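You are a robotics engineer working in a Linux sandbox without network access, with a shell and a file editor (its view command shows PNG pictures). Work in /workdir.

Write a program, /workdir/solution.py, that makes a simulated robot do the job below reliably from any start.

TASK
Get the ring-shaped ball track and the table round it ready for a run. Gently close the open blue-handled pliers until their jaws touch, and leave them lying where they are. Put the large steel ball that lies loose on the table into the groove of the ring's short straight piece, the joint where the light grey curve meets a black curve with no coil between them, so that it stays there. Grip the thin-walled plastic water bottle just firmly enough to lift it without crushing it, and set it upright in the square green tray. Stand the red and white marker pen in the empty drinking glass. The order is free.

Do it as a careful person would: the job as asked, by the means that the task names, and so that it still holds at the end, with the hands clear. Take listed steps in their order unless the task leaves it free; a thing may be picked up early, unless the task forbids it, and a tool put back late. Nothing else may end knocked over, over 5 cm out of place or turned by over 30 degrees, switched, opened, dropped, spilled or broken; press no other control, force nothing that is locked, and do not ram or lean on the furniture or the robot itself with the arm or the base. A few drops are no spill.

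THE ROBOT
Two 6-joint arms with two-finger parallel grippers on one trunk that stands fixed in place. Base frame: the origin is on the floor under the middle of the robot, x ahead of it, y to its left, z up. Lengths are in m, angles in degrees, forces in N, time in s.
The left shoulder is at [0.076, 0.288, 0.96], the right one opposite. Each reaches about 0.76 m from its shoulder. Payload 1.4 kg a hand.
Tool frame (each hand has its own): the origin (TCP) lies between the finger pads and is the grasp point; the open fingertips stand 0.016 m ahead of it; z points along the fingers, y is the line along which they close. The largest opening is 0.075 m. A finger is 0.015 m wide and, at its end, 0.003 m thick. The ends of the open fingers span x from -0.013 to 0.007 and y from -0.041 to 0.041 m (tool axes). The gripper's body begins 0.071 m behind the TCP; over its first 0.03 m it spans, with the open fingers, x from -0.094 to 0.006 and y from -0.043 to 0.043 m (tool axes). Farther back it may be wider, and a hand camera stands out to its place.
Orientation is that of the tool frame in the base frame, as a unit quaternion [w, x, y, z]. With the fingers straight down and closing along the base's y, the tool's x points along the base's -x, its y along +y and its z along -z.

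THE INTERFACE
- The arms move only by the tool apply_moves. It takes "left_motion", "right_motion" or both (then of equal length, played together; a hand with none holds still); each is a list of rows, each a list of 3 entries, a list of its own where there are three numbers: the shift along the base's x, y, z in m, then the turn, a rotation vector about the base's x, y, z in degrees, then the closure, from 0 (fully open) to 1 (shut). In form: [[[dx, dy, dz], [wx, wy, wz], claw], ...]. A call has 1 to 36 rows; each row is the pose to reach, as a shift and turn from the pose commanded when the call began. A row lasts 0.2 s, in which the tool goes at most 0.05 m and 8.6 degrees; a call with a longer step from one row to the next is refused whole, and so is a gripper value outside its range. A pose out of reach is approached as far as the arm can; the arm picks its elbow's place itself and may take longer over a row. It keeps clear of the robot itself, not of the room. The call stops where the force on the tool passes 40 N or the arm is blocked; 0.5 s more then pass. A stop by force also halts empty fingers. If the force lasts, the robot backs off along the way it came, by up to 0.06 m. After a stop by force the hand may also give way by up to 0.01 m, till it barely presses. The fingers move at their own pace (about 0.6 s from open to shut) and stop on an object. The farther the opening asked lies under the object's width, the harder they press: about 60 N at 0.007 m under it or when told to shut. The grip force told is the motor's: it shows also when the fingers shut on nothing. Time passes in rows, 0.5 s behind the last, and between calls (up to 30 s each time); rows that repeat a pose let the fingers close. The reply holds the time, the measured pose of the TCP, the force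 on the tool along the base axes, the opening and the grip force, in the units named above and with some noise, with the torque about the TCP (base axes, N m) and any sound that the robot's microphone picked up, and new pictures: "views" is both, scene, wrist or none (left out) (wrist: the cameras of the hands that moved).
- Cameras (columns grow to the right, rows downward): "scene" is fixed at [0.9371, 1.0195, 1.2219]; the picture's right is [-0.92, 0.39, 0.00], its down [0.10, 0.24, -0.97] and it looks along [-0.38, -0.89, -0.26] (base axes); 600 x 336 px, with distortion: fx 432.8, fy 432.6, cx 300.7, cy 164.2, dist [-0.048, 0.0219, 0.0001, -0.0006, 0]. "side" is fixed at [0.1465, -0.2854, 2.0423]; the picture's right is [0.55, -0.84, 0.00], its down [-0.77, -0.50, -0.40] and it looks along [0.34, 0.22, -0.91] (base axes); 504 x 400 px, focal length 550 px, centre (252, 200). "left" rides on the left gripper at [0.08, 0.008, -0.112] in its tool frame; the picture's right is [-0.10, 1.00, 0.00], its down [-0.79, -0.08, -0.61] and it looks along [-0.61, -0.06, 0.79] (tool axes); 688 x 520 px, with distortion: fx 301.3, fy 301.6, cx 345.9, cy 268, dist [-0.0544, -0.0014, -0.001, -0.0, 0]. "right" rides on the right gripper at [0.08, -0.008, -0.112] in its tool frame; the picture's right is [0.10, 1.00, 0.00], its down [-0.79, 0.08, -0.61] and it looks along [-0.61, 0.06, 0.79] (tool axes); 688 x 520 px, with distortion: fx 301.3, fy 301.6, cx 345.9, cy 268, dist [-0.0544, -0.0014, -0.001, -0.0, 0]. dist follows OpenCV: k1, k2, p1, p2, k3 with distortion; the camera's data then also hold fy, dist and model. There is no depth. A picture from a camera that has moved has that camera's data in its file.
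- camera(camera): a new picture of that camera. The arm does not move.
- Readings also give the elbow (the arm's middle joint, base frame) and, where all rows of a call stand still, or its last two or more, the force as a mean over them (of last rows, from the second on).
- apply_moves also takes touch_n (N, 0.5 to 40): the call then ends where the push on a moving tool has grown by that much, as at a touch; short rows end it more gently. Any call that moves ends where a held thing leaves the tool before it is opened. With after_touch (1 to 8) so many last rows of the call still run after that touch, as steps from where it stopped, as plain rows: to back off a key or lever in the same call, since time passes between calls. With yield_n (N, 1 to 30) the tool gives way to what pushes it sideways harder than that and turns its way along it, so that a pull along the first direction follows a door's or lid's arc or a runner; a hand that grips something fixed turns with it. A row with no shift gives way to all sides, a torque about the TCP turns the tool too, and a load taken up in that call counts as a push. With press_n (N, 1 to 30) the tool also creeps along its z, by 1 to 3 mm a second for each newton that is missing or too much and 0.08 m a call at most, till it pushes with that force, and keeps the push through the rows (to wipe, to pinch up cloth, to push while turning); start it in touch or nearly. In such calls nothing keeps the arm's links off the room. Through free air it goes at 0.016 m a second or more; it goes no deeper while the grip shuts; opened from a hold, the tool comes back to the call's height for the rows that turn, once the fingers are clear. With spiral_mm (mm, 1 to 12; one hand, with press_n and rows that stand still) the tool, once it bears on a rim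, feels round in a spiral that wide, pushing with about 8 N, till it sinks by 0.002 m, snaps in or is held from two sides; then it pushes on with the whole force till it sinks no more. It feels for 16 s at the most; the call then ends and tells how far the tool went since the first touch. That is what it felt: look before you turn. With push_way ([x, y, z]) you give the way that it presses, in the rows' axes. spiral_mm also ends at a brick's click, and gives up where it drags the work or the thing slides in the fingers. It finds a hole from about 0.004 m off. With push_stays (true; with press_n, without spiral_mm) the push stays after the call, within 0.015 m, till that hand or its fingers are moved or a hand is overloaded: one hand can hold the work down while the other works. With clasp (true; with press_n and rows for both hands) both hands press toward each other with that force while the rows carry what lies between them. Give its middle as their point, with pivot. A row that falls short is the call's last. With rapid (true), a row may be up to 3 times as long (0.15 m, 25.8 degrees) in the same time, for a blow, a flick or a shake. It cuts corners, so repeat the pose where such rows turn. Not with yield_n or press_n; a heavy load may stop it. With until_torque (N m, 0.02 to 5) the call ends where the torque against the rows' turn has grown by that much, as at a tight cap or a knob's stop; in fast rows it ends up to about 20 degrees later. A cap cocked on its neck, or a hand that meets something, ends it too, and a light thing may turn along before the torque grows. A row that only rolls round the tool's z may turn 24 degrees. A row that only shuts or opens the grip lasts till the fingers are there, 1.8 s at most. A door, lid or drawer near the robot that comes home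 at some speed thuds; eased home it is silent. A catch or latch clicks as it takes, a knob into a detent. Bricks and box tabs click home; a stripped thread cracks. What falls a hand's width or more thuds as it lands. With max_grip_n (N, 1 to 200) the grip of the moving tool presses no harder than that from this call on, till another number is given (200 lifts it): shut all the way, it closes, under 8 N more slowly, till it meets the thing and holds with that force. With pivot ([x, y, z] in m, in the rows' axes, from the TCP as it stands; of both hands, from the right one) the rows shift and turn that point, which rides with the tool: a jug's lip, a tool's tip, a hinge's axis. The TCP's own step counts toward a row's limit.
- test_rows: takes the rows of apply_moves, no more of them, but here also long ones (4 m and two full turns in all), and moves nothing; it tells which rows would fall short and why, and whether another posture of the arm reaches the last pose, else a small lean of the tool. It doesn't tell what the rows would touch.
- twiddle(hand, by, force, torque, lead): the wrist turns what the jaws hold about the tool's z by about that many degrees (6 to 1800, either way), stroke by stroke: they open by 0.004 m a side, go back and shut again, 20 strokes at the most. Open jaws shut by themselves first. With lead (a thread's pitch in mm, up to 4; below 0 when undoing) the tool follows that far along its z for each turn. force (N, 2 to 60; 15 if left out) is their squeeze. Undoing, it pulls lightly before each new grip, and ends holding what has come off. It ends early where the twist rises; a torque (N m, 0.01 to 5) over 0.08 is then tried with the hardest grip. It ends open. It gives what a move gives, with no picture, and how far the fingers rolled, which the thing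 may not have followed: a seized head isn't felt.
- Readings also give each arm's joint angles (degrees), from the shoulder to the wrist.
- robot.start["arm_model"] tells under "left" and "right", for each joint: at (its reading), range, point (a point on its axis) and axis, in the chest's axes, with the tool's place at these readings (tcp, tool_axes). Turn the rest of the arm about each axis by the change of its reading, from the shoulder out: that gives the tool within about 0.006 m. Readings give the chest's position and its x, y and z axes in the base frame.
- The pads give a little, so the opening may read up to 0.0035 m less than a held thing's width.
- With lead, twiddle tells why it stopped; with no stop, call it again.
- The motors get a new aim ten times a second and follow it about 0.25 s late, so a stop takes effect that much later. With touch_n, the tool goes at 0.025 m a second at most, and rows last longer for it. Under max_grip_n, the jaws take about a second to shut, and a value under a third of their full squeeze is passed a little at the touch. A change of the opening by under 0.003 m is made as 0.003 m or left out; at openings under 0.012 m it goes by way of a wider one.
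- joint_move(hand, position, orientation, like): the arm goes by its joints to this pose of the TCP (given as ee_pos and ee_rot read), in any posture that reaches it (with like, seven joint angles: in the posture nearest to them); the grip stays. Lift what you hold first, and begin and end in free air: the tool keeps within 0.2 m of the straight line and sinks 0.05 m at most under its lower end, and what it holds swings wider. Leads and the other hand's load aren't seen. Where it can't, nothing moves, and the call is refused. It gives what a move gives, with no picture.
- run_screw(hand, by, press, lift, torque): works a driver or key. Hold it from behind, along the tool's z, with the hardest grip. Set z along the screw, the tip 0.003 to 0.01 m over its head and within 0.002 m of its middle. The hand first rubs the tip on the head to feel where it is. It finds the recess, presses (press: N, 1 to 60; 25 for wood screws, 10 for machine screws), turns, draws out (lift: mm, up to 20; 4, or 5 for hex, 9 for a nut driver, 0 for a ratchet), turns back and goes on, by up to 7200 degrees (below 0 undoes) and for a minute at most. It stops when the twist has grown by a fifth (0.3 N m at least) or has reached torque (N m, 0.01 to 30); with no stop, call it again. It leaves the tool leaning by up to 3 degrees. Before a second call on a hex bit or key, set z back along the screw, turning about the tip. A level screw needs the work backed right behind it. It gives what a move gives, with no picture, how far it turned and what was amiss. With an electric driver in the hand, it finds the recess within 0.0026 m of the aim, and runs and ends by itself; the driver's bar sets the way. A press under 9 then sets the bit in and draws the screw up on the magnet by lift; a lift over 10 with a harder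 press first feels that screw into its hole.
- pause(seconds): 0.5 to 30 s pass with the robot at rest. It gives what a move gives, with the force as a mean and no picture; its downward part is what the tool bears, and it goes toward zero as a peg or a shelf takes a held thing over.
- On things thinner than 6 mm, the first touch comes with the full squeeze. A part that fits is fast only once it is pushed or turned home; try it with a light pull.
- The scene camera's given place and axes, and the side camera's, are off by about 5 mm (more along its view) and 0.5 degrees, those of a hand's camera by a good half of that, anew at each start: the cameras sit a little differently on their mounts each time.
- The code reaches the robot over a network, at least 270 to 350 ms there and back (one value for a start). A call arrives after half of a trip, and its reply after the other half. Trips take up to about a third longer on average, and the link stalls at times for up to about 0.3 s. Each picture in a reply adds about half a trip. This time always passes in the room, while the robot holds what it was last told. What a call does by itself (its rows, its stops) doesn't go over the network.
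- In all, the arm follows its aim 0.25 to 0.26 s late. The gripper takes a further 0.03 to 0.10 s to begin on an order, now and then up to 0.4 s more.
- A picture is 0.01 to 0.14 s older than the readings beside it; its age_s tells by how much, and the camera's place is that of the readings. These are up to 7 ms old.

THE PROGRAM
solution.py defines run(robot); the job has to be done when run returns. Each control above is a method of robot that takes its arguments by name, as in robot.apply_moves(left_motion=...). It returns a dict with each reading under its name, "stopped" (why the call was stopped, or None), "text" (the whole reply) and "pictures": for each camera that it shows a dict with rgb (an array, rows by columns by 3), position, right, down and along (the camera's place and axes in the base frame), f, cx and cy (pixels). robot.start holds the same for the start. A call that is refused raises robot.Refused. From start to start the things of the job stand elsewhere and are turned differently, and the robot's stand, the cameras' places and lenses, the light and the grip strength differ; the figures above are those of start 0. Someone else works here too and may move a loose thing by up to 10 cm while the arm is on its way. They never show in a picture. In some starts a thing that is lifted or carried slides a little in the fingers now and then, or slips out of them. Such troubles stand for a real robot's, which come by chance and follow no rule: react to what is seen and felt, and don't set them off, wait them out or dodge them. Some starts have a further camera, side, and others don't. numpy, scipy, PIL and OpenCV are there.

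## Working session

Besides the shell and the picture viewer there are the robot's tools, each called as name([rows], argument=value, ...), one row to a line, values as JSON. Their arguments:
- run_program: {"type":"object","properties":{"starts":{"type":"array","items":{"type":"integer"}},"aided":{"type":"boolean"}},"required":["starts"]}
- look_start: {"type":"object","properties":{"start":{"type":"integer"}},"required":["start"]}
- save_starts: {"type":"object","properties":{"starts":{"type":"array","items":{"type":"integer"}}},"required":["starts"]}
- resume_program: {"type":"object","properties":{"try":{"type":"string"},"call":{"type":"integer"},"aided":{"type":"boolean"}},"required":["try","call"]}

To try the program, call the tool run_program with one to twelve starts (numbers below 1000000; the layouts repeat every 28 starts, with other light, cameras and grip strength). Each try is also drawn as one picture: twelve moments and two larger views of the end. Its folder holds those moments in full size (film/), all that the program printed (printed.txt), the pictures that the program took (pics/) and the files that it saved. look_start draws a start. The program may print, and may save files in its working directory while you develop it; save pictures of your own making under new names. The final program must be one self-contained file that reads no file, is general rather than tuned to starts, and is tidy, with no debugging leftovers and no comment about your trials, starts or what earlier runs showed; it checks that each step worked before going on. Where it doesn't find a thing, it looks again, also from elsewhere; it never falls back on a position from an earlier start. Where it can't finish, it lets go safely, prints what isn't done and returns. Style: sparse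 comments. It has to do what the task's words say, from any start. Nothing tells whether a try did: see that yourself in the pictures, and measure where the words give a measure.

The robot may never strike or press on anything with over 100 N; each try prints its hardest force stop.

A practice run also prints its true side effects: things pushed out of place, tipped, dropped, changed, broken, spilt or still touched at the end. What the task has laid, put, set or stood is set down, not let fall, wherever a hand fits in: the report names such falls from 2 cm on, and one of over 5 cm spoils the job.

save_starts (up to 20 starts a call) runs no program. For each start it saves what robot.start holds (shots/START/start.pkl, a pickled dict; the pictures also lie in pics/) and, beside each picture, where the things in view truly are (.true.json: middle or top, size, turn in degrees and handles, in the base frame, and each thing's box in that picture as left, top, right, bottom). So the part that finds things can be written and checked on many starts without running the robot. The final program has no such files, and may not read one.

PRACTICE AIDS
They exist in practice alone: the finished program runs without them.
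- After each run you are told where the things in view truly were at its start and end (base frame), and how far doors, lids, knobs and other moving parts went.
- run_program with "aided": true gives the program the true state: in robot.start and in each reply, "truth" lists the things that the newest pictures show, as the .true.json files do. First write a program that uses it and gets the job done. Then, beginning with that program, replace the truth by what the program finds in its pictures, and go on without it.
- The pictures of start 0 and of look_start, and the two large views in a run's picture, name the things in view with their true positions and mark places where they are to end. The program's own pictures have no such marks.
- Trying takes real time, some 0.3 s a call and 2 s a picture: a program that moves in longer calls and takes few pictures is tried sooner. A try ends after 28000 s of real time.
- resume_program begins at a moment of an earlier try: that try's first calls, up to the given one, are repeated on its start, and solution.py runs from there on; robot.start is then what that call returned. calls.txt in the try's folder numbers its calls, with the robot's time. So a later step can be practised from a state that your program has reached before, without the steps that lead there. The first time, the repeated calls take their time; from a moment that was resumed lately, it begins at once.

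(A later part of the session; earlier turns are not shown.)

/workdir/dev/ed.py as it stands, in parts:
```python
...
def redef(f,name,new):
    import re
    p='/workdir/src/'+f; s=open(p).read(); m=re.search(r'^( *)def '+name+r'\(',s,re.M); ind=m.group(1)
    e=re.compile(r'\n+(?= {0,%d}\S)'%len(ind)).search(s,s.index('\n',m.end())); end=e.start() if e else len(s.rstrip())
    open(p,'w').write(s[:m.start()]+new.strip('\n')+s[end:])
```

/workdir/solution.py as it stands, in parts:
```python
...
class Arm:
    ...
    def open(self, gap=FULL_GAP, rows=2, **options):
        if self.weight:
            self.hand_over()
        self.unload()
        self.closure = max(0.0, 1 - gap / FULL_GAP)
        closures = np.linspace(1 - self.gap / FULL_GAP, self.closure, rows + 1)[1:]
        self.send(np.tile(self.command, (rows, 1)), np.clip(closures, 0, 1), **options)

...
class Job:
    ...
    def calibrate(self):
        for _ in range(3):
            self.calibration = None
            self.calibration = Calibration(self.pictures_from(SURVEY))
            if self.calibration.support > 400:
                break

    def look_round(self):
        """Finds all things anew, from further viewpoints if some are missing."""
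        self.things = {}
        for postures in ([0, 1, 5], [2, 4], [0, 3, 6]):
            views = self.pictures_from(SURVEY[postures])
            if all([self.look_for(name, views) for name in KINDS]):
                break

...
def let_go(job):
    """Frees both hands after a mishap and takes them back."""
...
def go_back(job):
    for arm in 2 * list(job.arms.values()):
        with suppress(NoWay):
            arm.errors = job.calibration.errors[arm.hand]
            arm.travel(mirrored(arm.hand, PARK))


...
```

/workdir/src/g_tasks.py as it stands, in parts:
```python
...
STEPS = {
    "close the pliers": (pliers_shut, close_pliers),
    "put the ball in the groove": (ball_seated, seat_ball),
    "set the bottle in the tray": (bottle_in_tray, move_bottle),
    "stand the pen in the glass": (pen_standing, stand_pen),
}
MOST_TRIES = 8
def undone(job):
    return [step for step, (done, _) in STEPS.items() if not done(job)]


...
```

```bash
cd /workdir && cat > /tmp/e2.py <<'EOF'
exec(open('/workdir/dev/ed.py').read())
redef('g_tasks.py','run','''def work_through(job, tries, stuck):
    job.look_round()
    while steps := [step for step in undone(job) if tries[step] < MOST_TRIES and stuck[step] < 3]:
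        # A step that finds no way waits for the others, which may clear one.
        step = min(steps, key=lambda step: stuck[step])
        tries[step] += 1
        try:
            STEPS[step][1](job)
            go_back(job)
        except (Failed, ValueError) as failure:
            print(f"{step}: {failure}")
            stuck[step] += isinstance(failure, NoWay)
            let_go(job)
        job.look_round()


def run(robot):
    job, tries, stuck = Job(robot), Counter(), Counter()
    for _ in range(3):
        try:
            if not job.calibration:
                job.calibrate()
            work_through(job, tries, stuck)
            break
        except (Failed, ValueError) as failure:
            print(f"interrupted: {failure}")
    print("not done: " + ", ".join(undone(job)) if undone(job) else "all done")
''')
EOF
python3 /tmp/e2.py; tail -50 src/g_tasks.py; OMP_NUM_THREADS=1 timeout 200 python3 dev/mock.py 1 3 | cut -c1-250; cat src/*.py > solution.py; python3 -m pyflakes solution.py 2>&1 | head; python3 -c "
import numpy as np; print(issubclass(np.linalg.LinAlgError,ValueError))
import random
random.seed(41)
print([28*random.randrange(400,35000)+l for l in (1,2,4,6,7,8,9,11,13,14,15,18)])"; wc solution.py
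```

```text
        raise Failed("the pen does not go into the glass")
    arm.open(0.045, rows=5)
    arm.rest()
    arm.back_out()
    if standing := find_standing_pen([watcher.look()], job.thing("glass")):
        job.things["standing pen"] = standing


# ---------------------------------------------------------------- the job

STEPS = {
    "close the pliers": (pliers_shut, close_pliers),
    "put the ball in the groove": (ball_seated, seat_ball),
    "set the bottle in the tray": (bottle_in_tray, move_bottle),
    "stand the pen in the glass": (pen_standing, stand_pen),
}
MOST_TRIES = 8


def undone(job):
    return [step for step, (done, _) in STEPS.items() if not done(job)]


def work_through(job, tries, stuck):
    job.look_round()
    while steps := [step for step in undone(job) if tries[step] < MOST_TRIES and stuck[step] < 3]:
        # A step that finds no way waits for the others, which may clear one.
        step = min(steps, key=lambda step: stuck[step])
        tries[step] += 1
        try:
            STEPS[step][1](job)
            go_back(job)
        except (Failed, ValueError) as failure:
            print(f"{step}: {failure}")
            stuck[step] += isinstance(failure, NoWay)
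            let_go(job)
        job.look_round()


def run(robot):
    job, tries, stuck = Job(robot), Counter(), Counter()
    for _ in range(3):
        try:
            if not job.calibration:
                job.calibrate()
            work_through(job, tries, stuck)
            break
        except (Failed, ValueError) as failure:
            print(f"interrupted: {failure}")
    print("not done: " + ", ".join(undone(job)) if undone(job) else "all done")
1 close_plier r0.0 0s | seat_ball l1.7 2s | move_bottle 0.6 (r d0 h112 t80 e71)0.0 3s | stand_pen r1.0 0.5 6s | all done calls 118
3 close_plier r0.9 0s | seat_ball l3.6 1s | move_bottle r1.3 (r d2 h206 t95 e49)0.8 4s | move_bottle 0.6 (r d0 h112 t80 e111)0.0 6s | stand_pen r3.3 1.8 6s | stand_pen l1.1 0.3 4s | all done calls 155
python3.13: No module named pyflakes
True
[710361, 620818, 434564, 315874, 718823, 531336, 519101, 714991, 28321, 468258, 44843, 817506]
 1816 10324 82215 solution.py
```

```bash
cd /workdir && cp solution.py keep/solution_041.py && cp -r src keep/src_041; grep -n "while " solution.py
```

```text
987:            while chain[-1] != 1:
1551:    """Closes the fingers on the bottle, while the other hand watches it and the places it is to go to."""
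1792:    while steps := [step for step in undone(job) if tries[step] < MOST_TRIES and stuck[step] < 3]:
```

run_program(starts=[710361,620818,434564,315874,718823,531336,519101,714991,28321,468258,44843,817506])

```text
start 710361: the program ran to its end; ended at 869 s after 342 calls; force stops 0; side effects: none; picture: runs/041_start710361/film.png
truly, at the start (base frame, m): pliers handle middle [0.374, -0.044, 0.755], turned to 25.0 degrees (shut 0.0, open 30.0); large steel ball middle [0.532, 0.081, 0.759], turned -119.0 degrees; straight track groove top [0.62, 0.156, 0.791], turned -10.0 degrees; water bottle middle [0.736, -0.228, 0.856], turned 33.0 degrees; pin tray top [0.566, -0.198, 0.752], turned -135.0 degrees; marker pen middle [0.463, -0.129, 0.759], turned 29.0 degrees; rinsing glass middle [0.643, -0.026, 0.796], turned -159.0 degrees; coil lead middle [0.448, 0.388, 0.796]; steel ball middle [0.478, 0.341, 0.798], turned -135.0 degrees; taped coil middle [0.482, 0.365, 0.789], turned -98.0 degrees; long-nose pliers middle [0.41, -0.014, 0.755], turned -45.0 degrees; speckled track curve middle [0.518, 0.231, 0.787], turned -135.0 degrees; sensor wire middle [0.545, 0.331, 0.791]; sensor wire middle [0.546, 0.344, 0.792]; jumper wire middle [0.621, 0.35, 0.796]; sensor wire middle [0.425, 0.562, 0.754]
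truly, at the end (base frame, m): pliers handle middle [0.373, -0.032, 0.755], turned to -0.0 degrees (shut 0.0, open 30.0); large steel ball middle [0.624, 0.157, 0.809], turned -97.0 degrees; straight track groove top [0.62, 0.156, 0.791], turned -10.0 degrees; water bottle middle [0.563, -0.198, 0.858], turned 33.0 degrees; pin tray top [0.566, -0.198, 0.752], turned -135.0 degrees; marker pen middle [0.654, -0.028, 0.822], turned -4.0 degrees; rinsing glass middle [0.643, -0.026, 0.796], turned -159.0 degrees; coil lead middle [0.448, 0.388, 0.796]; steel ball middle [0.478, 0.341, 0.798], turned -135.0 degrees; taped coil middle [0.482, 0.365, 0.789], turned -98.0 degrees; lid middle [0.563, -0.198, 0.962], turned 33.0 degrees; sensor wire middle [0.546, 0.344, 0.792]; sensor wire middle [0.545, 0.331, 0.791]; sensor wire middle [0.425, 0.562, 0.754]; sensor wire middle [0.433, 0.562, 0.755]; coil lead middle [0.454, 0.575, 0.754]
truly, parts that move: pliers handle turns from 0 (shut) to 30 (open) degrees: 25 at the start, -0 to 25 on the way, -0 at the end; tare button slides from 0 (shut) to 2 (open) mm: -0 at the start, -0 to -0 on the way, -0 at the end; scale power button slides from 0 (shut) to 2 (open) mm: -0 at the start, -0 to -0 on the way, -0 at the end
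all done

start 620818: the program ran to its end; ended at 873 s after 332 calls; force stops 0; side effects: none; picture: runs/041_start620818/film.png
truly, at the start (base frame, m): pliers handle middle [0.339, -0.009, 0.755], turned to 25.0 degrees (shut 0.0, open 30.0); large steel ball middle [0.5, 0.095, 0.759], turned -144.0 degrees; straight track groove top [0.584, 0.192, 0.791], turned -10.0 degrees; water bottle middle [0.668, -0.209, 0.856], turned -46.0 degrees; pin tray top [0.53, -0.163, 0.752], turned -135.0 degrees; marker pen middle [0.474, 0.036, 0.759], turned -46.0 degrees; rinsing glass middle [0.598, 0.04, 0.796], turned -179.0 degrees; steel ball middle [0.443, 0.376, 0.798], turned -135.0 degrees; coil lead middle [0.412, 0.424, 0.796]; taped coil middle [0.446, 0.4, 0.789], turned -98.0 degrees; speckled track curve middle [0.483, 0.266, 0.787], turned -135.0 degrees; sensor wire middle [0.51, 0.366, 0.791]; sensor wire middle [0.511, 0.379, 0.792]; long-nose pliers middle [0.375, 0.021, 0.755], turned -45.0 degrees; jumper wire middle [0.586, 0.385, 0.796]; jumper wire middle [0.598, 0.368, 0.799]
truly, at the end (base frame, m): pliers handle middle [0.337, 0.0, 0.755], turned to 0.0 degrees (shut 0.0, open 30.0); large steel ball middle [0.589, 0.186, 0.809], turned -33.0 degrees; straight track groove top [0.583, 0.186, 0.791], turned -10.0 degrees; water bottle middle [0.531, -0.168, 0.858], turned -47.0 degrees; pin tray top [0.53, -0.163, 0.752], turned -135.0 degrees; marker pen middle [0.619, 0.042, 0.828], turned -177.0 degrees; rinsing glass middle [0.598, 0.04, 0.796], turned -179.0 degrees; coil lead middle [0.412, 0.424, 0.796]; steel ball middle [0.443, 0.376, 0.798], turned -135.0 degrees; taped coil middle [0.446, 0.4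, 0.789], turned -98.0 degrees; sensor wire middle [0.511, 0.379, 0.792]; lid middle [0.531, -0.168, 0.962], turned -47.0 degrees; speckled track curve middle [0.483, 0.266, 0.787], turned -135.0 degrees; charcoal track curve middle [0.525, 0.519, 0.783], turned -135.0 degrees; sensor wire middle [0.39, 0.597, 0.754]; sensor wire middle [0.398, 0.597, 0.755]
truly, parts that move: pliers handle turns from 0 (shut) to 30 (open) degrees: 25 at the start, -0 to 25 on the way, 0 at the end; tare button slides from 0 (shut) to 2 (open) mm: -0 at the start, -0 to -0 on the way, -0 at the end; scale power button slides from 0 (shut) to 2 (open) mm: -0 at the start, -0 to -0 on the way, -0 at the end
all done

start 434564: the program ran to its end; ended at 988 s after 389 calls; force stops 0; side effects: none; picture: runs/041_start434564/film.png
truly, at the start (base frame, m): pliers handle middle [0.409, -0.009, 0.755], turned to 25.0 degrees (shut 0.0, open 30.0); large steel ball middle [0.59, 0.12, 0.759], turned -32.0 degrees; straight track groove top [0.655, 0.192, 0.791], turned -10.0 degrees; water bottle middle [0.754, -0.043, 0.856], turned 29.0 degrees; pin tray top [0.601, -0.163, 0.752], turned -135.0 degrees; marker pen middle [0.462, -0.076, 0.759], turned -40.0 degrees; rinsing glass middle [0.666, 0.048, 0.796], turned -145.0 degrees; coil lead middle [0.483, 0.424, 0.796]; taped coil middle [0.517, 0.4, 0.789], turned -98.0 degrees; speckled track curve middle [0.554, 0.266, 0.787], turned -135.0 degrees; sensor wire middle [0.581, 0.366, 0.791]; sensor wire middle [0.581, 0.379, 0.792]; jumper pin middle [0.616, 0.382, 0.77], turned 5.0 degrees; pin tray middle [0.601, -0.163, 0.76], turned -135.0 degrees; jumper wire middle [0.656, 0.385, 0.796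]; jumper wire middle [0.669, 0.368, 0.799]
truly, at the end (base frame, m): pliers handle middle [0.407, -0.003, 0.755], turned to -0.0 degrees (shut 0.0, open 30.0); large steel ball middle [0.661, 0.192, 0.809], turned -42.0 degrees; straight track groove top [0.655, 0.192, 0.791], turned -10.0 degrees; water bottle middle [0.6, -0.161, 0.858], turned 26.0 degrees; pin tray top [0.601, -0.163, 0.752], turned -135.0 degrees; marker pen middle [0.683, 0.062, 0.827], turned -148.0 degrees; rinsing glass middle [0.666, 0.048, 0.796], turned -145.0 degrees; coil lead middle [0.483, 0.424, 0.796]; steel ball middle [0.514, 0.376, 0.798], turned -135.0 degrees; taped coil middle [0.517, 0.4, 0.789], turned -98.0 degrees; sensor wire middle [0.581, 0.379, 0.792]; sensor wire middle [0.581, 0.366, 0.791]; speckled track curve middle [0.554, 0.266, 0.787], turned -135.0 degrees; lid middle [0.6, -0.161, 0.962], turned 26.0 degrees; sensor wire middle [0.46, 0.597, 0.754]; sensor wire middle [0.468, 0.597, 0.755]
truly, parts that move: pliers handle turns from 0 (shut) to 30 (open) degrees: 25 at the start, -0 to 25 on the way, -0 at the end; tare button slides from 0 (shut) to 2 (open) mm: -0 at the start, -0 to -0 on the way, -0 at the end; scale power button slides from 0 (shut) to 2 (open) mm: -0 at the start, -0 to -0 on the way, -0 at the end
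put the ball in the groove: no ball at the known place
all done

start 315874: the program ran to its end; ended at 985 s after 395 calls; force stops 0; side effects: none; picture: runs/041_start315874/film.png
truly, at the start (base frame, m): pliers handle middle [0.445, -0.044, 0.755], turned to 25.0 degrees (shut 0.0, open 30.0); large steel ball middle [0.598, 0.08, 0.759], turned 31.0 degrees; straight track groove top [0.69, 0.156, 0.791], turned -10.0 degrees; water bottle middle [0.752, -0.082, 0.856], turned 12.0 degrees; pin tray top [0.636, -0.198, 0.752], turned -135.0 degrees; marker pen middle [0.603, -0.047, 0.759], turned 132.0 degrees; rinsing glass middle [0.672, -0.008, 0.796], turned 27.0 degrees; coil lead middle [0.519, 0.388, 0.796]; steel ball middle [0.549, 0.341, 0.798], turned -135.0 degrees; taped coil middle [0.552, 0.365, 0.789], turned -98.0 degrees; long-nose pliers middle [0.481, -0.014, 0.755], turned -45.0 degrees; speckled track curve middle [0.589, 0.231, 0.787], turned -135.0 degrees; sensor wire middle [0.616, 0.331, 0.791]; sensor wire middle [0.617, 0.344, 0.792]; sensor wire middle [0.496, 0.562, 0.754]; sensor wire middle [0.504, 0.562, 0.755]
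truly, at the end (base frame, m): pliers handle middle [0.444, -0.033, 0.755], turned to -0.0 degrees (shut 0.0, open 30.0); large steel ball middle [0.694, 0.153, 0.809], turned 30.0 degrees; straight track groove top [0.69, 0.153, 0.791], turned -10.0 degrees; water bottle middle [0.637, -0.198, 0.858], turned 11.0 degrees; pin tray top [0.636, -0.198, 0.752], turned -135.0 degrees; marker pen middle [0.693, 0.001, 0.828], turned 26.0 degrees; rinsing glass middle [0.672, -0.008, 0.796], turned 27.0 degrees; coil lead middle [0.519, 0.388, 0.796]; steel ball middle [0.549, 0.341, 0.798], turned -135.0 degrees; taped coil middle [0.552, 0.365, 0.789], turned -98.0 degrees; sensor wire middle [0.496, 0.562, 0.754]; sensor wire middle [0.504, 0.562, 0.755]; lid middle [0.637, -0.198, 0.962], turned 11.0 degrees; sensor wire middle [0.617, 0.344, 0.792]; coil lead middle [0.513, 0.582, 0.752]; coil lead middle [0.524, 0.575, 0.754]
truly, parts that move: pliers handle turns from 0 (shut) to 30 (open) degrees: 25 at the start, -0 to 25 on the way, -0 at the end; tare button slides from 0 (shut) to 2 (open) mm: -0 at the start, -0 to -0 on the way, -0 at the end; scale power button slides from 0 (shut) to 2 (open) mm: -0 at the start, -0 to -0 on the way, -0 at the end
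put the ball in the groove: no ball at the known place
all done

start 718823: the program ran to its end; ended at 927 s after 357 calls; force stops 0; side effects: none; picture: runs/041_start718823/film.png
truly, at the start (base frame, m): pliers handle middle [0.374, 0.027, 0.755], turned to 25.0 degrees (shut 0.0, open 30.0); large steel ball middle [0.509, 0.127, 0.759], turned -46.0 degrees; straight track groove top [0.62, 0.227, 0.791], turned -10.0 degrees; water bottle middle [0.778, -0.124, 0.856], turned -119.0 degrees; pin tray top [0.566, -0.127, 0.752], turned -135.0 degrees; marker pen middle [0.491, -0.062, 0.759], turned -156.0 degrees; rinsing glass middle [0.713, 0.027, 0.796], turned -58.0 degrees; long-nose pliers middle [0.41, 0.057, 0.755], turned -45.0 degrees; speckled track curve middle [0.518, 0.301, 0.787], turned -135.0 degrees; steel ball middle [0.478, 0.411, 0.798], turned -135.0 degrees; coil lead middle [0.448, 0.459, 0.796]; taped coil middle [0.482, 0.435, 0.789], turned -98.0 degrees; sensor wire middle [0.545, 0.402, 0.791]; straight track piece middle [0.619, 0.223, 0.781], turned -10.0 degrees; sensor wire middle [0.546, 0.414, 0.792]; pin tray middle [0.566, -0.127, 0.76], turned -135.0 degrees
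truly, at the end (base frame, m): pliers handle middle [0.373, 0.039, 0.755], turned to -0.0 degrees (shut 0.0, open 30.0); large steel ball middle [0.625, 0.224, 0.809], turned 78.0 degrees; straight track groove top [0.619, 0.224, 0.791], turned -10.0 degrees; water bottle middle [0.567, -0.13, 0.858], turned -115.0 degrees; pin tray top [0.566, -0.127, 0.752], turned -135.0 degrees; marker pen middle [0.723, 0.024, 0.822], turned -23.0 degrees; rinsing glass middle [0.713, 0.027, 0.796], turned -58.0 degrees; coil lead middle [0.448, 0.459, 0.796]; steel ball middle [0.478, 0.411, 0.798], turned -135.0 degrees; taped coil middle [0.482, 0.435, 0.789], turned -98.0 degrees; speckled track curve middle [0.518, 0.301, 0.787], turned -135.0 degrees; lid middle [0.567, -0.13, 0.962], turned -115.0 degrees; sensor wire middle [0.425, 0.632, 0.754]; jumper wire middle [0.621, 0.421, 0.796]; sensor wire middle [0.433, 0.632, 0.755]; charcoal track curve middle [0.56, 0.554, 0.783], turned -135.0 degrees
truly, parts that move: pliers handle turns from 0 (shut) to 30 (open) degrees: 25 at the start, -0 to 25 on the way, -0 at the end; tare button slides from 0 (shut) to 2 (open) mm: -0 at the start, -0 to -0 on the way, -0 at the end; scale power button slides from 0 (shut) to 2 (open) mm: -0 at the start, -0 to -0 on the way, -0 at the end
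all done

start 531336: the program ran to its end; ended at 904 s after 369 calls; force stops 0; side effects: none; picture: runs/041_start531336/film.png
truly, at the start (base frame, m): pliers handle middle [0.374, 0.027, 0.755], turned to 25.0 degrees (shut 0.0, open 30.0); large steel ball middle [0.501, 0.125, 0.759], turned 57.0 degrees; straight track groove top [0.62, 0.227, 0.791], turned -10.0 degrees; water bottle middle [0.694, -0.019, 0.856], turned -94.0 degrees; pin tray top [0.566, -0.127, 0.752], turned -135.0 degrees; marker pen middle [0.425, -0.052, 0.759], turned -36.0 degrees; rinsing glass middle [0.582, 0.054, 0.796], turned -122.0 degrees; pin tray middle [0.566, -0.127, 0.76], turned -135.0 degrees; long-nose pliers middle [0.41, 0.057, 0.755], turned -45.0 degrees; speckled track curve middle [0.518, 0.301, 0.787], turned -135.0 degrees; lid middle [0.694, -0.019, 0.96], turned -94.0 degrees; steel ball middle [0.478, 0.411, 0.798], turned -135.0 degrees
truly, at the end (base frame, m): pliers handle middle [0.373, 0.038, 0.755], turned to -0.0 degrees (shut 0.0, open 30.0); large steel ball middle [0.627, 0.226, 0.809], turned -45.0 degrees; straight track groove top [0.62, 0.227, 0.791], turned -10.0 degrees; water bottle middle [0.558, -0.131, 0.858], turned -90.0 degrees; pin tray top [0.566, -0.127, 0.752], turned -135.0 degrees; marker pen middle [0.586, 0.057, 0.829], turned 46.0 degrees; rinsing glass middle [0.582, 0.054, 0.796], turned -122.0 degrees; coil lead middle [0.448, 0.459, 0.796]; steel ball middle [0.478, 0.411, 0.798], turned -135.0 degrees; taped coil middle [0.482, 0.435, 0.789], turned -98.0 degrees; speckled track curve middle [0.518, 0.301, 0.787], turned -135.0 degrees; lid middle [0.558, -0.131, 0.962], turned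 -90.0 degrees; sensor wire middle [0.425, 0.632, 0.754]; sensor wire middle [0.433, 0.632, 0.755]; jumper wire middle [0.621, 0.421, 0.796]; charcoal track curve middle [0.56, 0.554, 0.783], turned -135.0 degrees
truly, parts that move: pliers handle turns from 0 (shut) to 30 (open) degrees: 25 at the start, -0 to 25 on the way, -0 at the end; tare button slides from 0 (shut) to 2 (open) mm: -0 at the start, -0 to -0 on the way, -0 at the end; scale power button slides from 0 (shut) to 2 (open) mm: -0 at the start, -0 to -0 on the way, -0 at the end
all done

start 519101: the program ran to its end; ended at 1010 s after 402 calls; force stops 0; side effects: none; picture: runs/041_start519101/film.png
truly, at the start (base frame, m): pliers handle middle [0.339, -0.009, 0.755], turned to 25.0 degrees (shut 0.0, open 30.0); large steel ball middle [0.494, 0.106, 0.759], turned -177.0 degrees; straight track groove top [0.584, 0.192, 0.791], turned -10.0 degrees; water bottle middle [0.718, -0.103, 0.856], turned 149.0 degrees; pin tray top [0.53, -0.163, 0.752], turned -135.0 degrees; marker pen middle [0.354, -0.076, 0.759], turned 131.0 degrees; rinsing glass middle [0.624, -0.049, 0.796], turned 128.0 degrees; pin tray middle [0.53, -0.163, 0.76], turned -135.0 degrees; long-nose pliers middle [0.375, 0.021, 0.755], turned -45.0 degrees; speckled track curve middle [0.483, 0.266, 0.787], turned -135.0 degrees; lid middle [0.718, -0.103, 0.96], turned 148.0 degrees; steel ball middle [0.443, 0.376, 0.798], turned -135.0 degrees; coil lead middle [0.412, 0.424, 0.796]; taped coil middle [0.446, 0.4, 0.789], turned -98.0 degrees; straight track piece middle [0.583, 0.187, 0.781], turned -10.0 degrees; sensor wire middle [0.511, 0.379, 0.792]
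truly, at the end (base frame, m): pliers handle middle [0.337, 0.003, 0.755], turned to -0.0 degrees (shut 0.0, open 30.0); large steel ball middle [0.59, 0.189, 0.809], turned -57.0 degrees; straight track groove top [0.584, 0.189, 0.791], turned -10.0 degrees; water bottle middle [0.527, -0.167, 0.858], turned 142.0 degrees; pin tray top [0.53, -0.163, 0.752], turned -135.0 degrees; marker pen middle [0.632, -0.045, 0.829], turned -16.0 degrees; rinsing glass middle [0.624, -0.049, 0.796], turned 128.0 degrees; coil lead middle [0.412, 0.424, 0.796]; steel ball middle [0.443, 0.376, 0.798], turned -135.0 degrees; taped coil middle [0.446, 0.4, 0.789], turned -98.0 degrees; lid middle [0.527, -0.167, 0.962], turned 142.0 degrees; speckled track curve middle [0.483, 0.266, 0.787], turned -135.0 degrees; sensor wire middle [0.39, 0.597, 0.754]; charcoal track curve middle [0.525, 0.519, 0.783], turned -135.0 degrees; sensor wire middle [0.398, 0.597, 0.755]; jumper wire middle [0.586, 0.385, 0.796]
truly, parts that move: pliers handle turns from 0 (shut) to 30 (open) degrees: 25 at the start, -0 to 25 on the way, -0 at the end; tare button slides from 0 (shut) to 2 (open) mm: -0 at the start, -0 to -0 on the way, -0 at the end; scale power button slides from 0 (shut) to 2 (open) mm: -0 at the start, -0 to -0 on the way, -0 at the end
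set the bottle in the tray: the bottle slipped out
all done

start 714991: the program ran to its end; ended at 1090 s after 451 calls; force stops 0; side effects: none; picture: runs/041_start714991/film.png
truly, at the start (base frame, m): pliers handle middle [0.409, -0.009, 0.755], turned to 25.0 degrees (shut 0.0, open 30.0); large steel ball middle [0.555, 0.078, 0.759], turned 83.0 degrees; straight track groove top [0.655, 0.192, 0.791], turned -10.0 degrees; water bottle middle [0.766, -0.149, 0.856], turned 95.0 degrees; pin tray top [0.601, -0.163, 0.752], turned -135.0 degrees; marker pen middle [0.506, -0.107, 0.759], turned 44.0 degrees; rinsing glass middle [0.769, 0.001, 0.796], turned 33.0 degrees; long-nose pliers middle [0.446, 0.021, 0.755], turned -45.0 degrees; pin tray middle [0.601, -0.163, 0.76], turned -135.0 degrees; speckled track curve middle [0.554, 0.266, 0.787], turned -135.0 degrees; steel ball middle [0.514, 0.376, 0.798], turned -135.0 degrees
truly, at the end (base frame, m): pliers handle middle [0.409, 0.004, 0.755], turned to 0.0 degrees (shut 0.0, open 30.0); large steel ball middle [0.659, 0.189, 0.809], turned 104.0 degrees; straight track groove top [0.655, 0.189, 0.791], turned -10.0 degrees; water bottle middle [0.596, -0.161, 0.858], turned 90.0 degrees; pin tray top [0.601, -0.163, 0.752], turned -135.0 degrees; marker pen middle [0.753, 0.005, 0.825], turned -24.0 degrees; rinsing glass middle [0.769, 0.001, 0.796], turned 33.0 degrees; coil lead middle [0.483, 0.424, 0.796]; steel ball middle [0.514, 0.376, 0.798], turned -135.0 degrees; taped coil middle [0.517, 0.4, 0.789], turned -98.0 degrees; sensor wire middle [0.581, 0.379, 0.792]; sensor wire middle [0.581, 0.366, 0.791]; speckled track curve middle [0.554, 0.266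, 0.787], turned -135.0 degrees; lid middle [0.596, -0.161, 0.962], turned 90.0 degrees; sensor wire middle [0.46, 0.597, 0.754]; sensor wire middle [0.468, 0.597, 0.755]
truly, parts that move: pliers handle turns from 0 (shut) to 30 (open) degrees: 25 at the start, -0 to 25 on the way, 0 at the end; tare button slides from 0 (shut) to 2 (open) mm: -0 at the start, -0 to -0 on the way, -0 at the end; scale power button slides from 0 (shut) to 2 (open) mm: -0 at the start, -0 to -0 on the way, -0 at the end
all done

start 28321: the program ran to its end; ended at 869 s after 345 calls; force stops 0; side effects: none; picture: runs/041_start28321/film.png
truly, at the start (base frame, m): pliers handle middle [0.409, -0.009, 0.755], turned to 25.0 degrees (shut 0.0, open 30.0); large steel ball middle [0.556, 0.076, 0.759], turned 128.0 degrees; straight track groove top [0.655, 0.192, 0.791], turned -10.0 degrees; water bottle middle [0.776, -0.199, 0.856], turned 19.0 degrees; pin tray top [0.601, -0.163, 0.752], turned -135.0 degrees; marker pen middle [0.475, -0.086, 0.759], turned -34.0 degrees; rinsing glass middle [0.738, -0.041, 0.796], turned -119.0 degrees; coil lead middle [0.483, 0.424, 0.796]; steel ball middle [0.514, 0.376, 0.798], turned -135.0 degrees; taped coil middle [0.517, 0.4, 0.789], turned -98.0 degrees; speckled track curve middle [0.554, 0.266, 0.787], turned -135.0 degrees; sensor wire middle [0.581, 0.366, 0.791]; sensor wire middle [0.581, 0.379, 0.792]; long-nose pliers middle [0.446, 0.021, 0.755], turned -45.0 degrees; pin tray middle [0.601, -0.163, 0.76], turned -135.0 degrees; jumper wire middle [0.656, 0.385, 0.796]
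truly, at the end (base frame, m): pliers handle middle [0.408, 0.002, 0.755], turned to -0.0 degrees (shut 0.0, open 30.0); large steel ball middle [0.659, 0.19, 0.809], turned 147.0 degrees; straight track groove top [0.655, 0.189, 0.791], turned -10.0 degrees; water bottle middle [0.602, -0.161, 0.858], turned 18.0 degrees; pin tray top [0.601, -0.163, 0.752], turned -135.0 degrees; marker pen middle [0.74, -0.039, 0.829], turned 5.0 degrees; rinsing glass middle [0.738, -0.041, 0.796], turned -119.0 degrees; coil lead middle [0.483, 0.424, 0.796]; taped coil middle [0.517, 0.4, 0.789], turned -98.0 degrees; sensor wire middle [0.581, 0.379, 0.792]; sensor wire middle [0.581, 0.366, 0.791]; lid middle [0.602, -0.161, 0.962], turned 18.0 degrees; sensor wire middle [0.46, 0.597, 0.754]; speckled track curve middle [0.554, 0.266, 0.787], turned -135.0 degrees; sensor wire middle [0.468, 0.597, 0.755]; coil lead middle [0.489, 0.61, 0.754]
truly, parts that move: pliers handle turns from 0 (shut) to 30 (open) degrees: 25 at the start, -0 to 25 on the way, -0 at the end; tare button slides from 0 (shut) to 2 (open) mm: -0 at the start, -0 to -0 on the way, -0 at the end; scale power button slides from 0 (shut) to 2 (open) mm: -0 at the start, -0 to -0 on the way, -0 at the end
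all done

start 468258: the program ran to its end; ended at 888 s after 356 calls; force stops 0; side effects: none; picture: runs/041_start468258/film.png
truly, at the start (base frame, m): pliers handle middle [0.374, 0.027, 0.755], turned to 25.0 degrees (shut 0.0, open 30.0); large steel ball middle [0.544, 0.146, 0.759], turned 48.0 degrees; straight track groove top [0.62, 0.227, 0.791], turned -10.0 degrees; water bottle middle [0.735, -0.141, 0.856], turned 161.0 degrees; pin tray top [0.566, -0.127, 0.752], turned -135.0 degrees; marker pen middle [0.47, -0.065, 0.759], turned -165.0 degrees; rinsing glass middle [0.719, 0.05, 0.796], turned 127.0 degrees; pin tray middle [0.566, -0.127, 0.76], turned -135.0 degrees; long-nose pliers middle [0.41, 0.057, 0.755], turned -45.0 degrees; speckled track curve middle [0.518, 0.301, 0.787], turned -135.0 degrees; lid middle [0.735, -0.141, 0.96], turned 161.0 degrees; steel ball middle [0.478, 0.411, 0.798], turned -135.0 degrees; coil lead middle [0.448, 0.459, 0.796]; taped coil middle [0.482, 0.435, 0.789], turned -98.0 degrees; sensor wire middle [0.545, 0.402, 0.791]; straight track piece middle [0.619, 0.223, 0.781], turned -10.0 degrees
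truly, at the end (base frame, m): pliers handle middle [0.373, 0.038, 0.755], turned to -0.0 degrees (shut 0.0, open 30.0); large steel ball middle [0.628, 0.226, 0.809], turned 55.0 degrees; straight track groove top [0.62, 0.226, 0.791], turned -10.0 degrees; water bottle middle [0.566, -0.13, 0.858], turned 161.0 degrees; pin tray top [0.566, -0.127, 0.752], turned -135.0 degrees; marker pen middle [0.701, 0.06, 0.826], turned 152.0 degrees; rinsing glass middle [0.719, 0.05, 0.796], turned 127.0 degrees; coil lead middle [0.448, 0.459, 0.796]; steel ball middle [0.478, 0.411, 0.798], turned -135.0 degrees; taped coil middle [0.482, 0.435, 0.789], turned -98.0 degrees; sensor wire middle [0.545, 0.402, 0.791]; sensor wire middle [0.546, 0.414, 0.792]; speckled track curve middle [0.518, 0.301, 0.787], turned -135.0 degrees; lid middle [0.566, -0.13, 0.962], turned 161.0 degrees; sensor wire middle [0.425, 0.632, 0.754]; sensor wire middle [0.433, 0.632, 0.755]
truly, parts that move: pliers handle turns from 0 (shut) to 30 (open) degrees: 25 at the start, -0 to 25 on the way, -0 at the end; tare button slides from 0 (shut) to 2 (open) mm: -0 at the start, -0 to -0 on the way, -0 at the end; scale power button slides from 0 (shut) to 2 (open) mm: -0 at the start, -0 to -0 on the way, -0 at the end
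all done

start 44843: the program ran to its end; ended at 842 s after 333 calls; force stops 0; side effects: none; picture: runs/041_start44843/film.png
truly, at the start (base frame, m): pliers handle middle [0.374, 0.027, 0.755], turned to 25.0 degrees (shut 0.0, open 30.0); large steel ball middle [0.506, 0.136, 0.759], turned -124.0 degrees; straight track groove top [0.62, 0.227, 0.791], turned -10.0 degrees; water bottle middle [0.723, -0.129, 0.856], turned 16.0 degrees; pin tray top [0.566, -0.127, 0.752], turned -135.0 degrees; marker pen middle [0.524, -0.029, 0.759], turned 30.0 degrees; rinsing glass middle [0.595, 0.082, 0.796], turned 150.0 degrees; pin tray middle [0.566, -0.127, 0.76], turned -135.0 degrees; long-nose pliers middle [0.41, 0.057, 0.755], turned -45.0 degrees; speckled track curve middle [0.518, 0.301, 0.787], turned -135.0 degrees; lid middle [0.723, -0.129, 0.96], turned 16.0 degrees; steel ball middle [0.478, 0.411, 0.798], turned -135.0 degrees; coil lead middle [0.448, 0.459, 0.796]; taped coil middle [0.482, 0.435, 0.789], turned -98.0 degrees; sensor wire middle [0.545, 0.402, 0.791]; straight track piece middle [0.619, 0.223, 0.781], turned -10.0 degrees
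truly, at the end (base frame, m): pliers handle middle [0.373, 0.035, 0.755], turned to -0.0 degrees (shut 0.0, open 30.0); large steel ball middle [0.625, 0.226, 0.809], turned 138.0 degrees; straight track groove top [0.619, 0.226, 0.791], turned -10.0 degrees; water bottle middle [0.565, -0.129, 0.858], turned 16.0 degrees; pin tray top [0.566, -0.127, 0.752], turned -135.0 degrees; marker pen middle [0.616, 0.082, 0.827], turned 175.0 degrees; rinsing glass middle [0.595, 0.082, 0.796], turned 150.0 degrees; coil lead middle [0.448, 0.459, 0.796]; steel ball middle [0.478, 0.411, 0.798], turned -135.0 degrees; taped coil middle [0.482, 0.435, 0.789], turned -98.0 degrees; sensor wire middle [0.545, 0.402, 0.791]; sensor wire middle [0.546, 0.414, 0.792]; speckled track curve middle [0.518, 0.301, 0.787], turned -135.0 degrees; lid middle [0.565, -0.129, 0.962], turned 16.0 degrees; sensor wire middle [0.425, 0.632, 0.754]; sensor wire middle [0.433, 0.632, 0.755]
truly, parts that move: pliers handle turns from 0 (shut) to 30 (open) degrees: 25 at the start, -0 to 25 on the way, -0 at the end; tare button slides from 0 (shut) to 2 (open) mm: -0 at the start, -0 to -0 on the way, -0 at the end; scale power button slides from 0 (shut) to 2 (open) mm: -0 at the start, -0 to -0 on the way, -0 at the end
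all done

start 817506: the program ran to its end; ended at 1026 s after 403 calls; force stops 0; side effects: none; picture: runs/041_start817506/film.png
truly, at the start (base frame, m): pliers handle middle [0.409, -0.009, 0.755], turned to 25.0 degrees (shut 0.0, open 30.0); large steel ball middle [0.554, 0.071, 0.759], turned 120.0 degrees; straight track groove top [0.655, 0.192, 0.791], turned -10.0 degrees; water bottle middle [0.739, -0.131, 0.856], turned 170.0 degrees; pin tray top [0.601, -0.163, 0.752], turned -135.0 degrees; marker pen middle [0.577, -0.061, 0.759], turned 44.0 degrees; rinsing glass middle [0.776, -0.006, 0.796], turned 155.0 degrees; coil lead middle [0.483, 0.424, 0.796]; steel ball middle [0.514, 0.376, 0.798], turned -135.0 degrees; taped coil middle [0.517, 0.4, 0.789], turned -98.0 degrees; speckled track curve middle [0.554, 0.266, 0.787], turned -135.0 degrees; sensor wire middle [0.581, 0.366, 0.791]; long-nose pliers middle [0.446, 0.021, 0.755], turned -45.0 degrees; sensor wire middle [0.581, 0.379, 0.792]; jumper wire middle [0.656, 0.385, 0.796]; sensor wire middle [0.46, 0.597, 0.754]
truly, at the end (base frame, m): pliers handle middle [0.41, 0.002, 0.755], turned to -0.0 degrees (shut 0.0, open 30.0); large steel ball middle [0.658, 0.19, 0.809], turned 138.0 degrees; straight track groove top [0.654, 0.189, 0.791], turned -10.0 degrees; water bottle middle [0.599, -0.161, 0.858], turned 169.0 degrees; pin tray top [0.601, -0.163, 0.752], turned -135.0 degrees; marker pen middle [0.764, -0.001, 0.822], turned -24.0 degrees; rinsing glass middle [0.776, -0.006, 0.796], turned 155.0 degrees; coil lead middle [0.483, 0.424, 0.796]; steel ball middle [0.514, 0.376, 0.798], turned -135.0 degrees; taped coil middle [0.517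, 0.4, 0.789], turned -98.0 degrees; sensor wire middle [0.581, 0.379, 0.792]; sensor wire middle [0.581, 0.366, 0.791]; speckled track curve middle [0.554, 0.266, 0.787], turned -135.0 degrees; sensor wire middle [0.46, 0.597, 0.754]; lid middle [0.599, -0.161, 0.962], turned 169.0 degrees; sensor wire middle [0.468, 0.597, 0.755]
truly, parts that move: pliers handle turns from 0 (shut) to 30 (open) degrees: 25 at the start, -0 to 25 on the way, -0 at the end; tare button slides from 0 (shut) to 2 (open) mm: -0 at the start, -0 to -0 on the way, -0 at the end; scale power button slides from 0 (shut) to 2 (open) mm: -0 at the start, -0 to -0 on the way, -0 at the end
all done
```

```bash
cd /workdir; ls runs/041_start434564 runs/041_start434564/film; ls runs/041_start434564/pics | grep png | tr '\n' ' '; echo; ls runs/041_start315874/pics | grep png | tr '\n' ' '; grep -c . runs/041_start434564/calls.txt
```

```text
runs/041_start434564:
calls.txt
film
film.png
pics
printed.txt
solution.py

runs/041_start434564/film:
00_0s.png
01_35s.png
02_70s.png
03_106s.png
04_167s.png
05_239s.png
06_340s.png
07_465s.png
08_649s.png
09_758s.png
10_889s.png
11_988s.png
000_left.png 000_right.png 000_scene.png 000_side.png 011_left.png 015_left.png 018_left.png 023_left.png 027_left.png 031_left.png 036_left.png 044_right.png 048_right.png 051_right.png 056_right.png 060_right.png 064_right.png 068_right.png 078_left.png 081_left.png 088_left.png 095_right.png 098_right.png 105_right.png 111_left.png 120_left.png 139_left.png 142_left.png 148_left.png 154_right.png 158_right.png 163_right.png 170_left.png 177_left.png 190_left.png 193_left.png 199_left.png 205_right.png 208_right.png 214_right.png 221_left.png 225_left.png 238_left.png 260_left.png 264_left.png 269_left.png 275_right.png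 278_right.png 283_right.png 291_right.png 293_left.png 297_left.png 301_left.png 309_left.png 313_left.png 337_left.png 340_left.png 345_left.png 351_right.png 354_right.png 359_right.png 366_right.png 376_right.png 393_right.png 398_left.png 409_left.png 420_left.png 423_left.png 429_left.png 434_right.png 438_right.png 443_right.png 
000_left.png 000_right.png 000_scene.png 000_side.png 011_left.png 015_left.png 018_left.png 023_left.png 027_left.png 031_left.png 035_left.png 043_right.png 047_right.png 050_right.png 055_right.png 059_right.png 063_right.png 067_right.png 077_left.png 080_left.png 087_left.png 094_right.png 098_right.png 105_right.png 113_right.png 127_right.png 152_left.png 155_left.png 161_left.png 167_right.png 170_right.png 177_right.png 183_left.png 189_left.png 203_left.png 206_left.png 212_left.png 217_right.png 221_right.png 226_right.png 233_left.png 239_left.png 252_left.png 270_left.png 273_left.png 279_left.png 284_right.png 287_right.png 293_right.png 300_right.png 302_left.png 306_left.png 310_left.png 321_left.png 325_left.png 345_left.png 348_left.png 354_left.png 359_right.png 362_right.png 368_right.png 375_right.png 383_right.png 401_right.png 405_left.png 416_left.png 427_left.png 431_left.png 436_left.png 441_right.png 444_right.png 450_right.png 389
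```

View /workdir/runs/041_start519101/film.png

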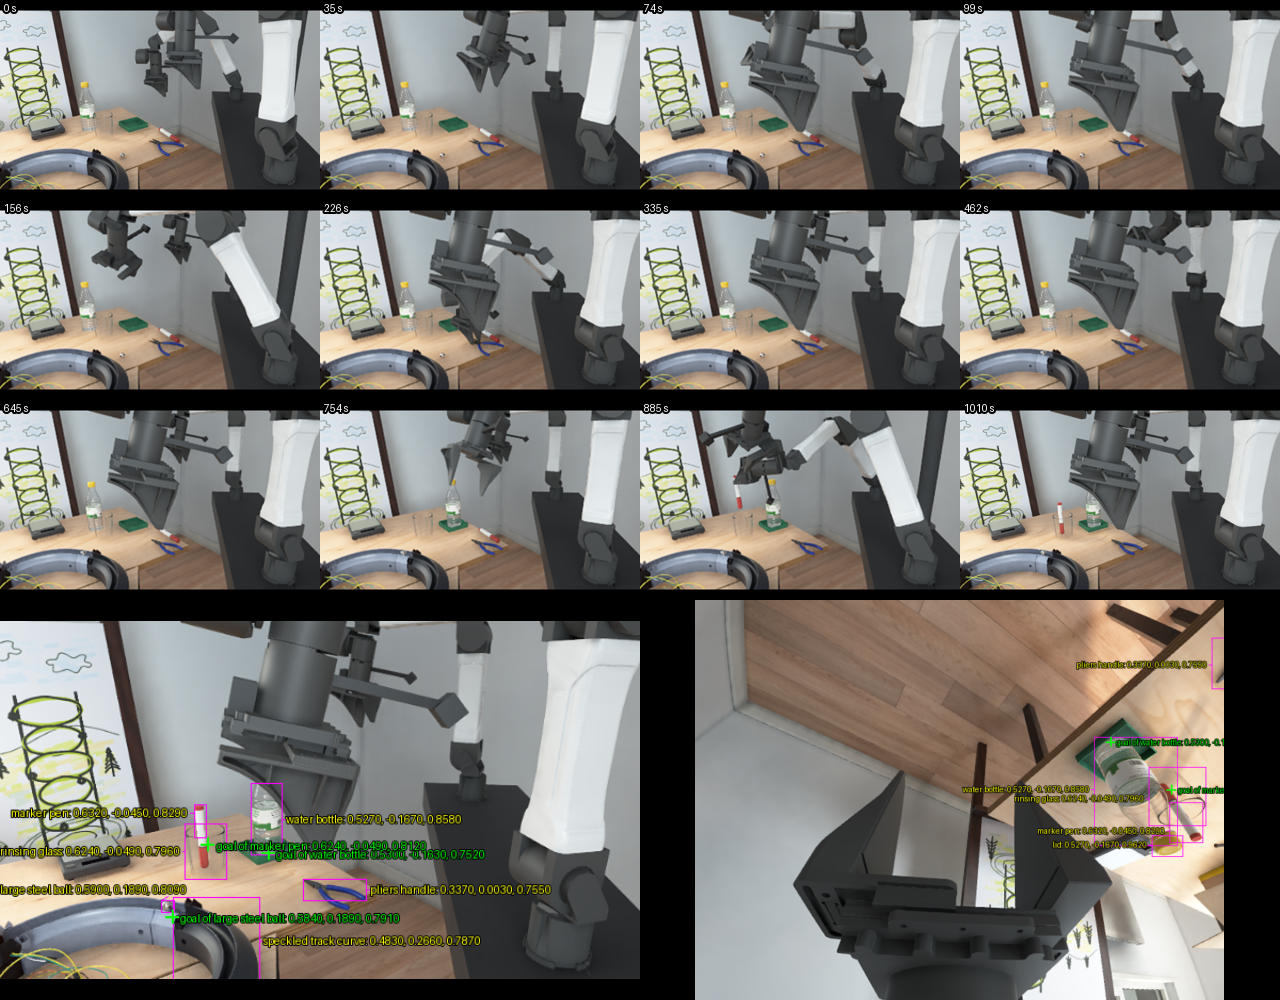

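```bash
cd /workdir && python3 - <<'EOF'
import cv2,numpy as np
def row(run,names):
    return np.hstack([cv2.resize(cv2.imread(f'runs/041_start{run}/pics/{n}.png'),None,fx=.55,fy=.55,interpolation=cv2.INTER_AREA) for n in names])
cv2.imwrite('/tmp/b.png',np.vstack([row(434564,['142_left','170_left','177_left','193_left']),row(315874,['155_left','183_left','189_left','206_left'])]))
EOF
```

```text
(no output)
```

View /tmp/b.png

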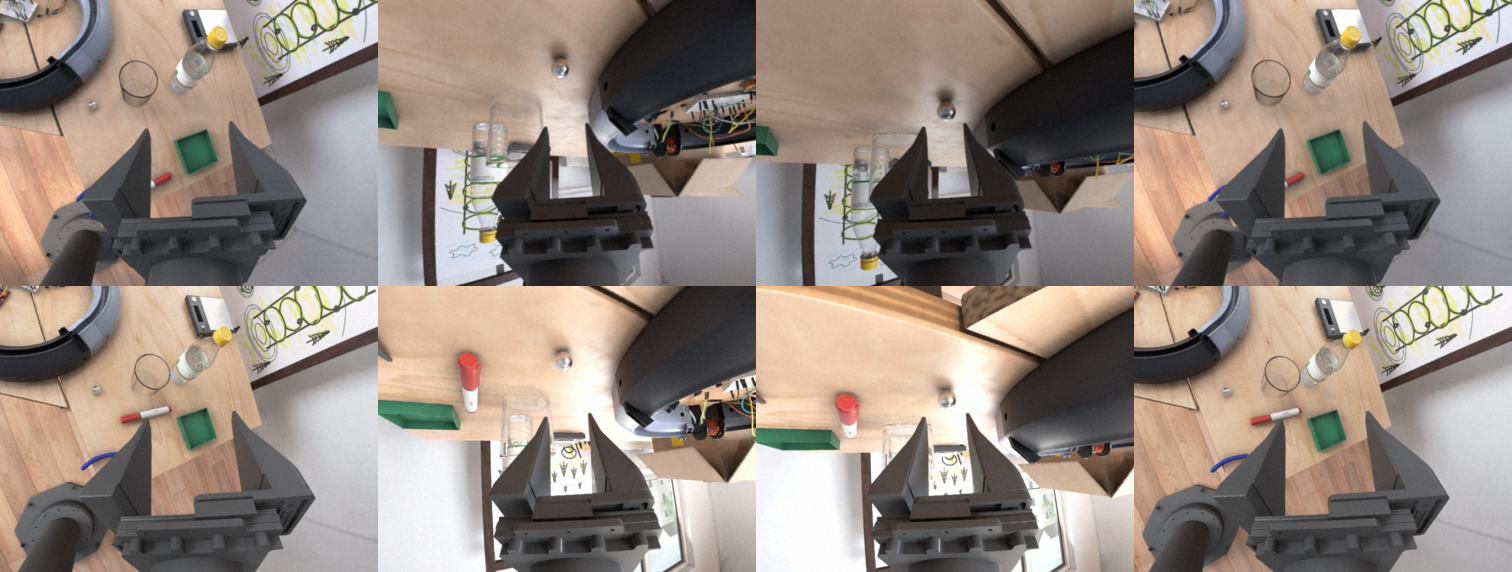

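```bash
python3 -c "
import random
random.seed(42)
print([28*random.randrange(400,35000)+l for l in (0,3,5,10,12,16,17,19,21,24,25,26)])"; cd /workdir; cmp solution.py keep/solution_041.py && echo same
```

```text
[215488, 57095, 515877, 460582, 420796, 267248, 199293, 170735, 785449, 69520, 65881, 183146]
same
```

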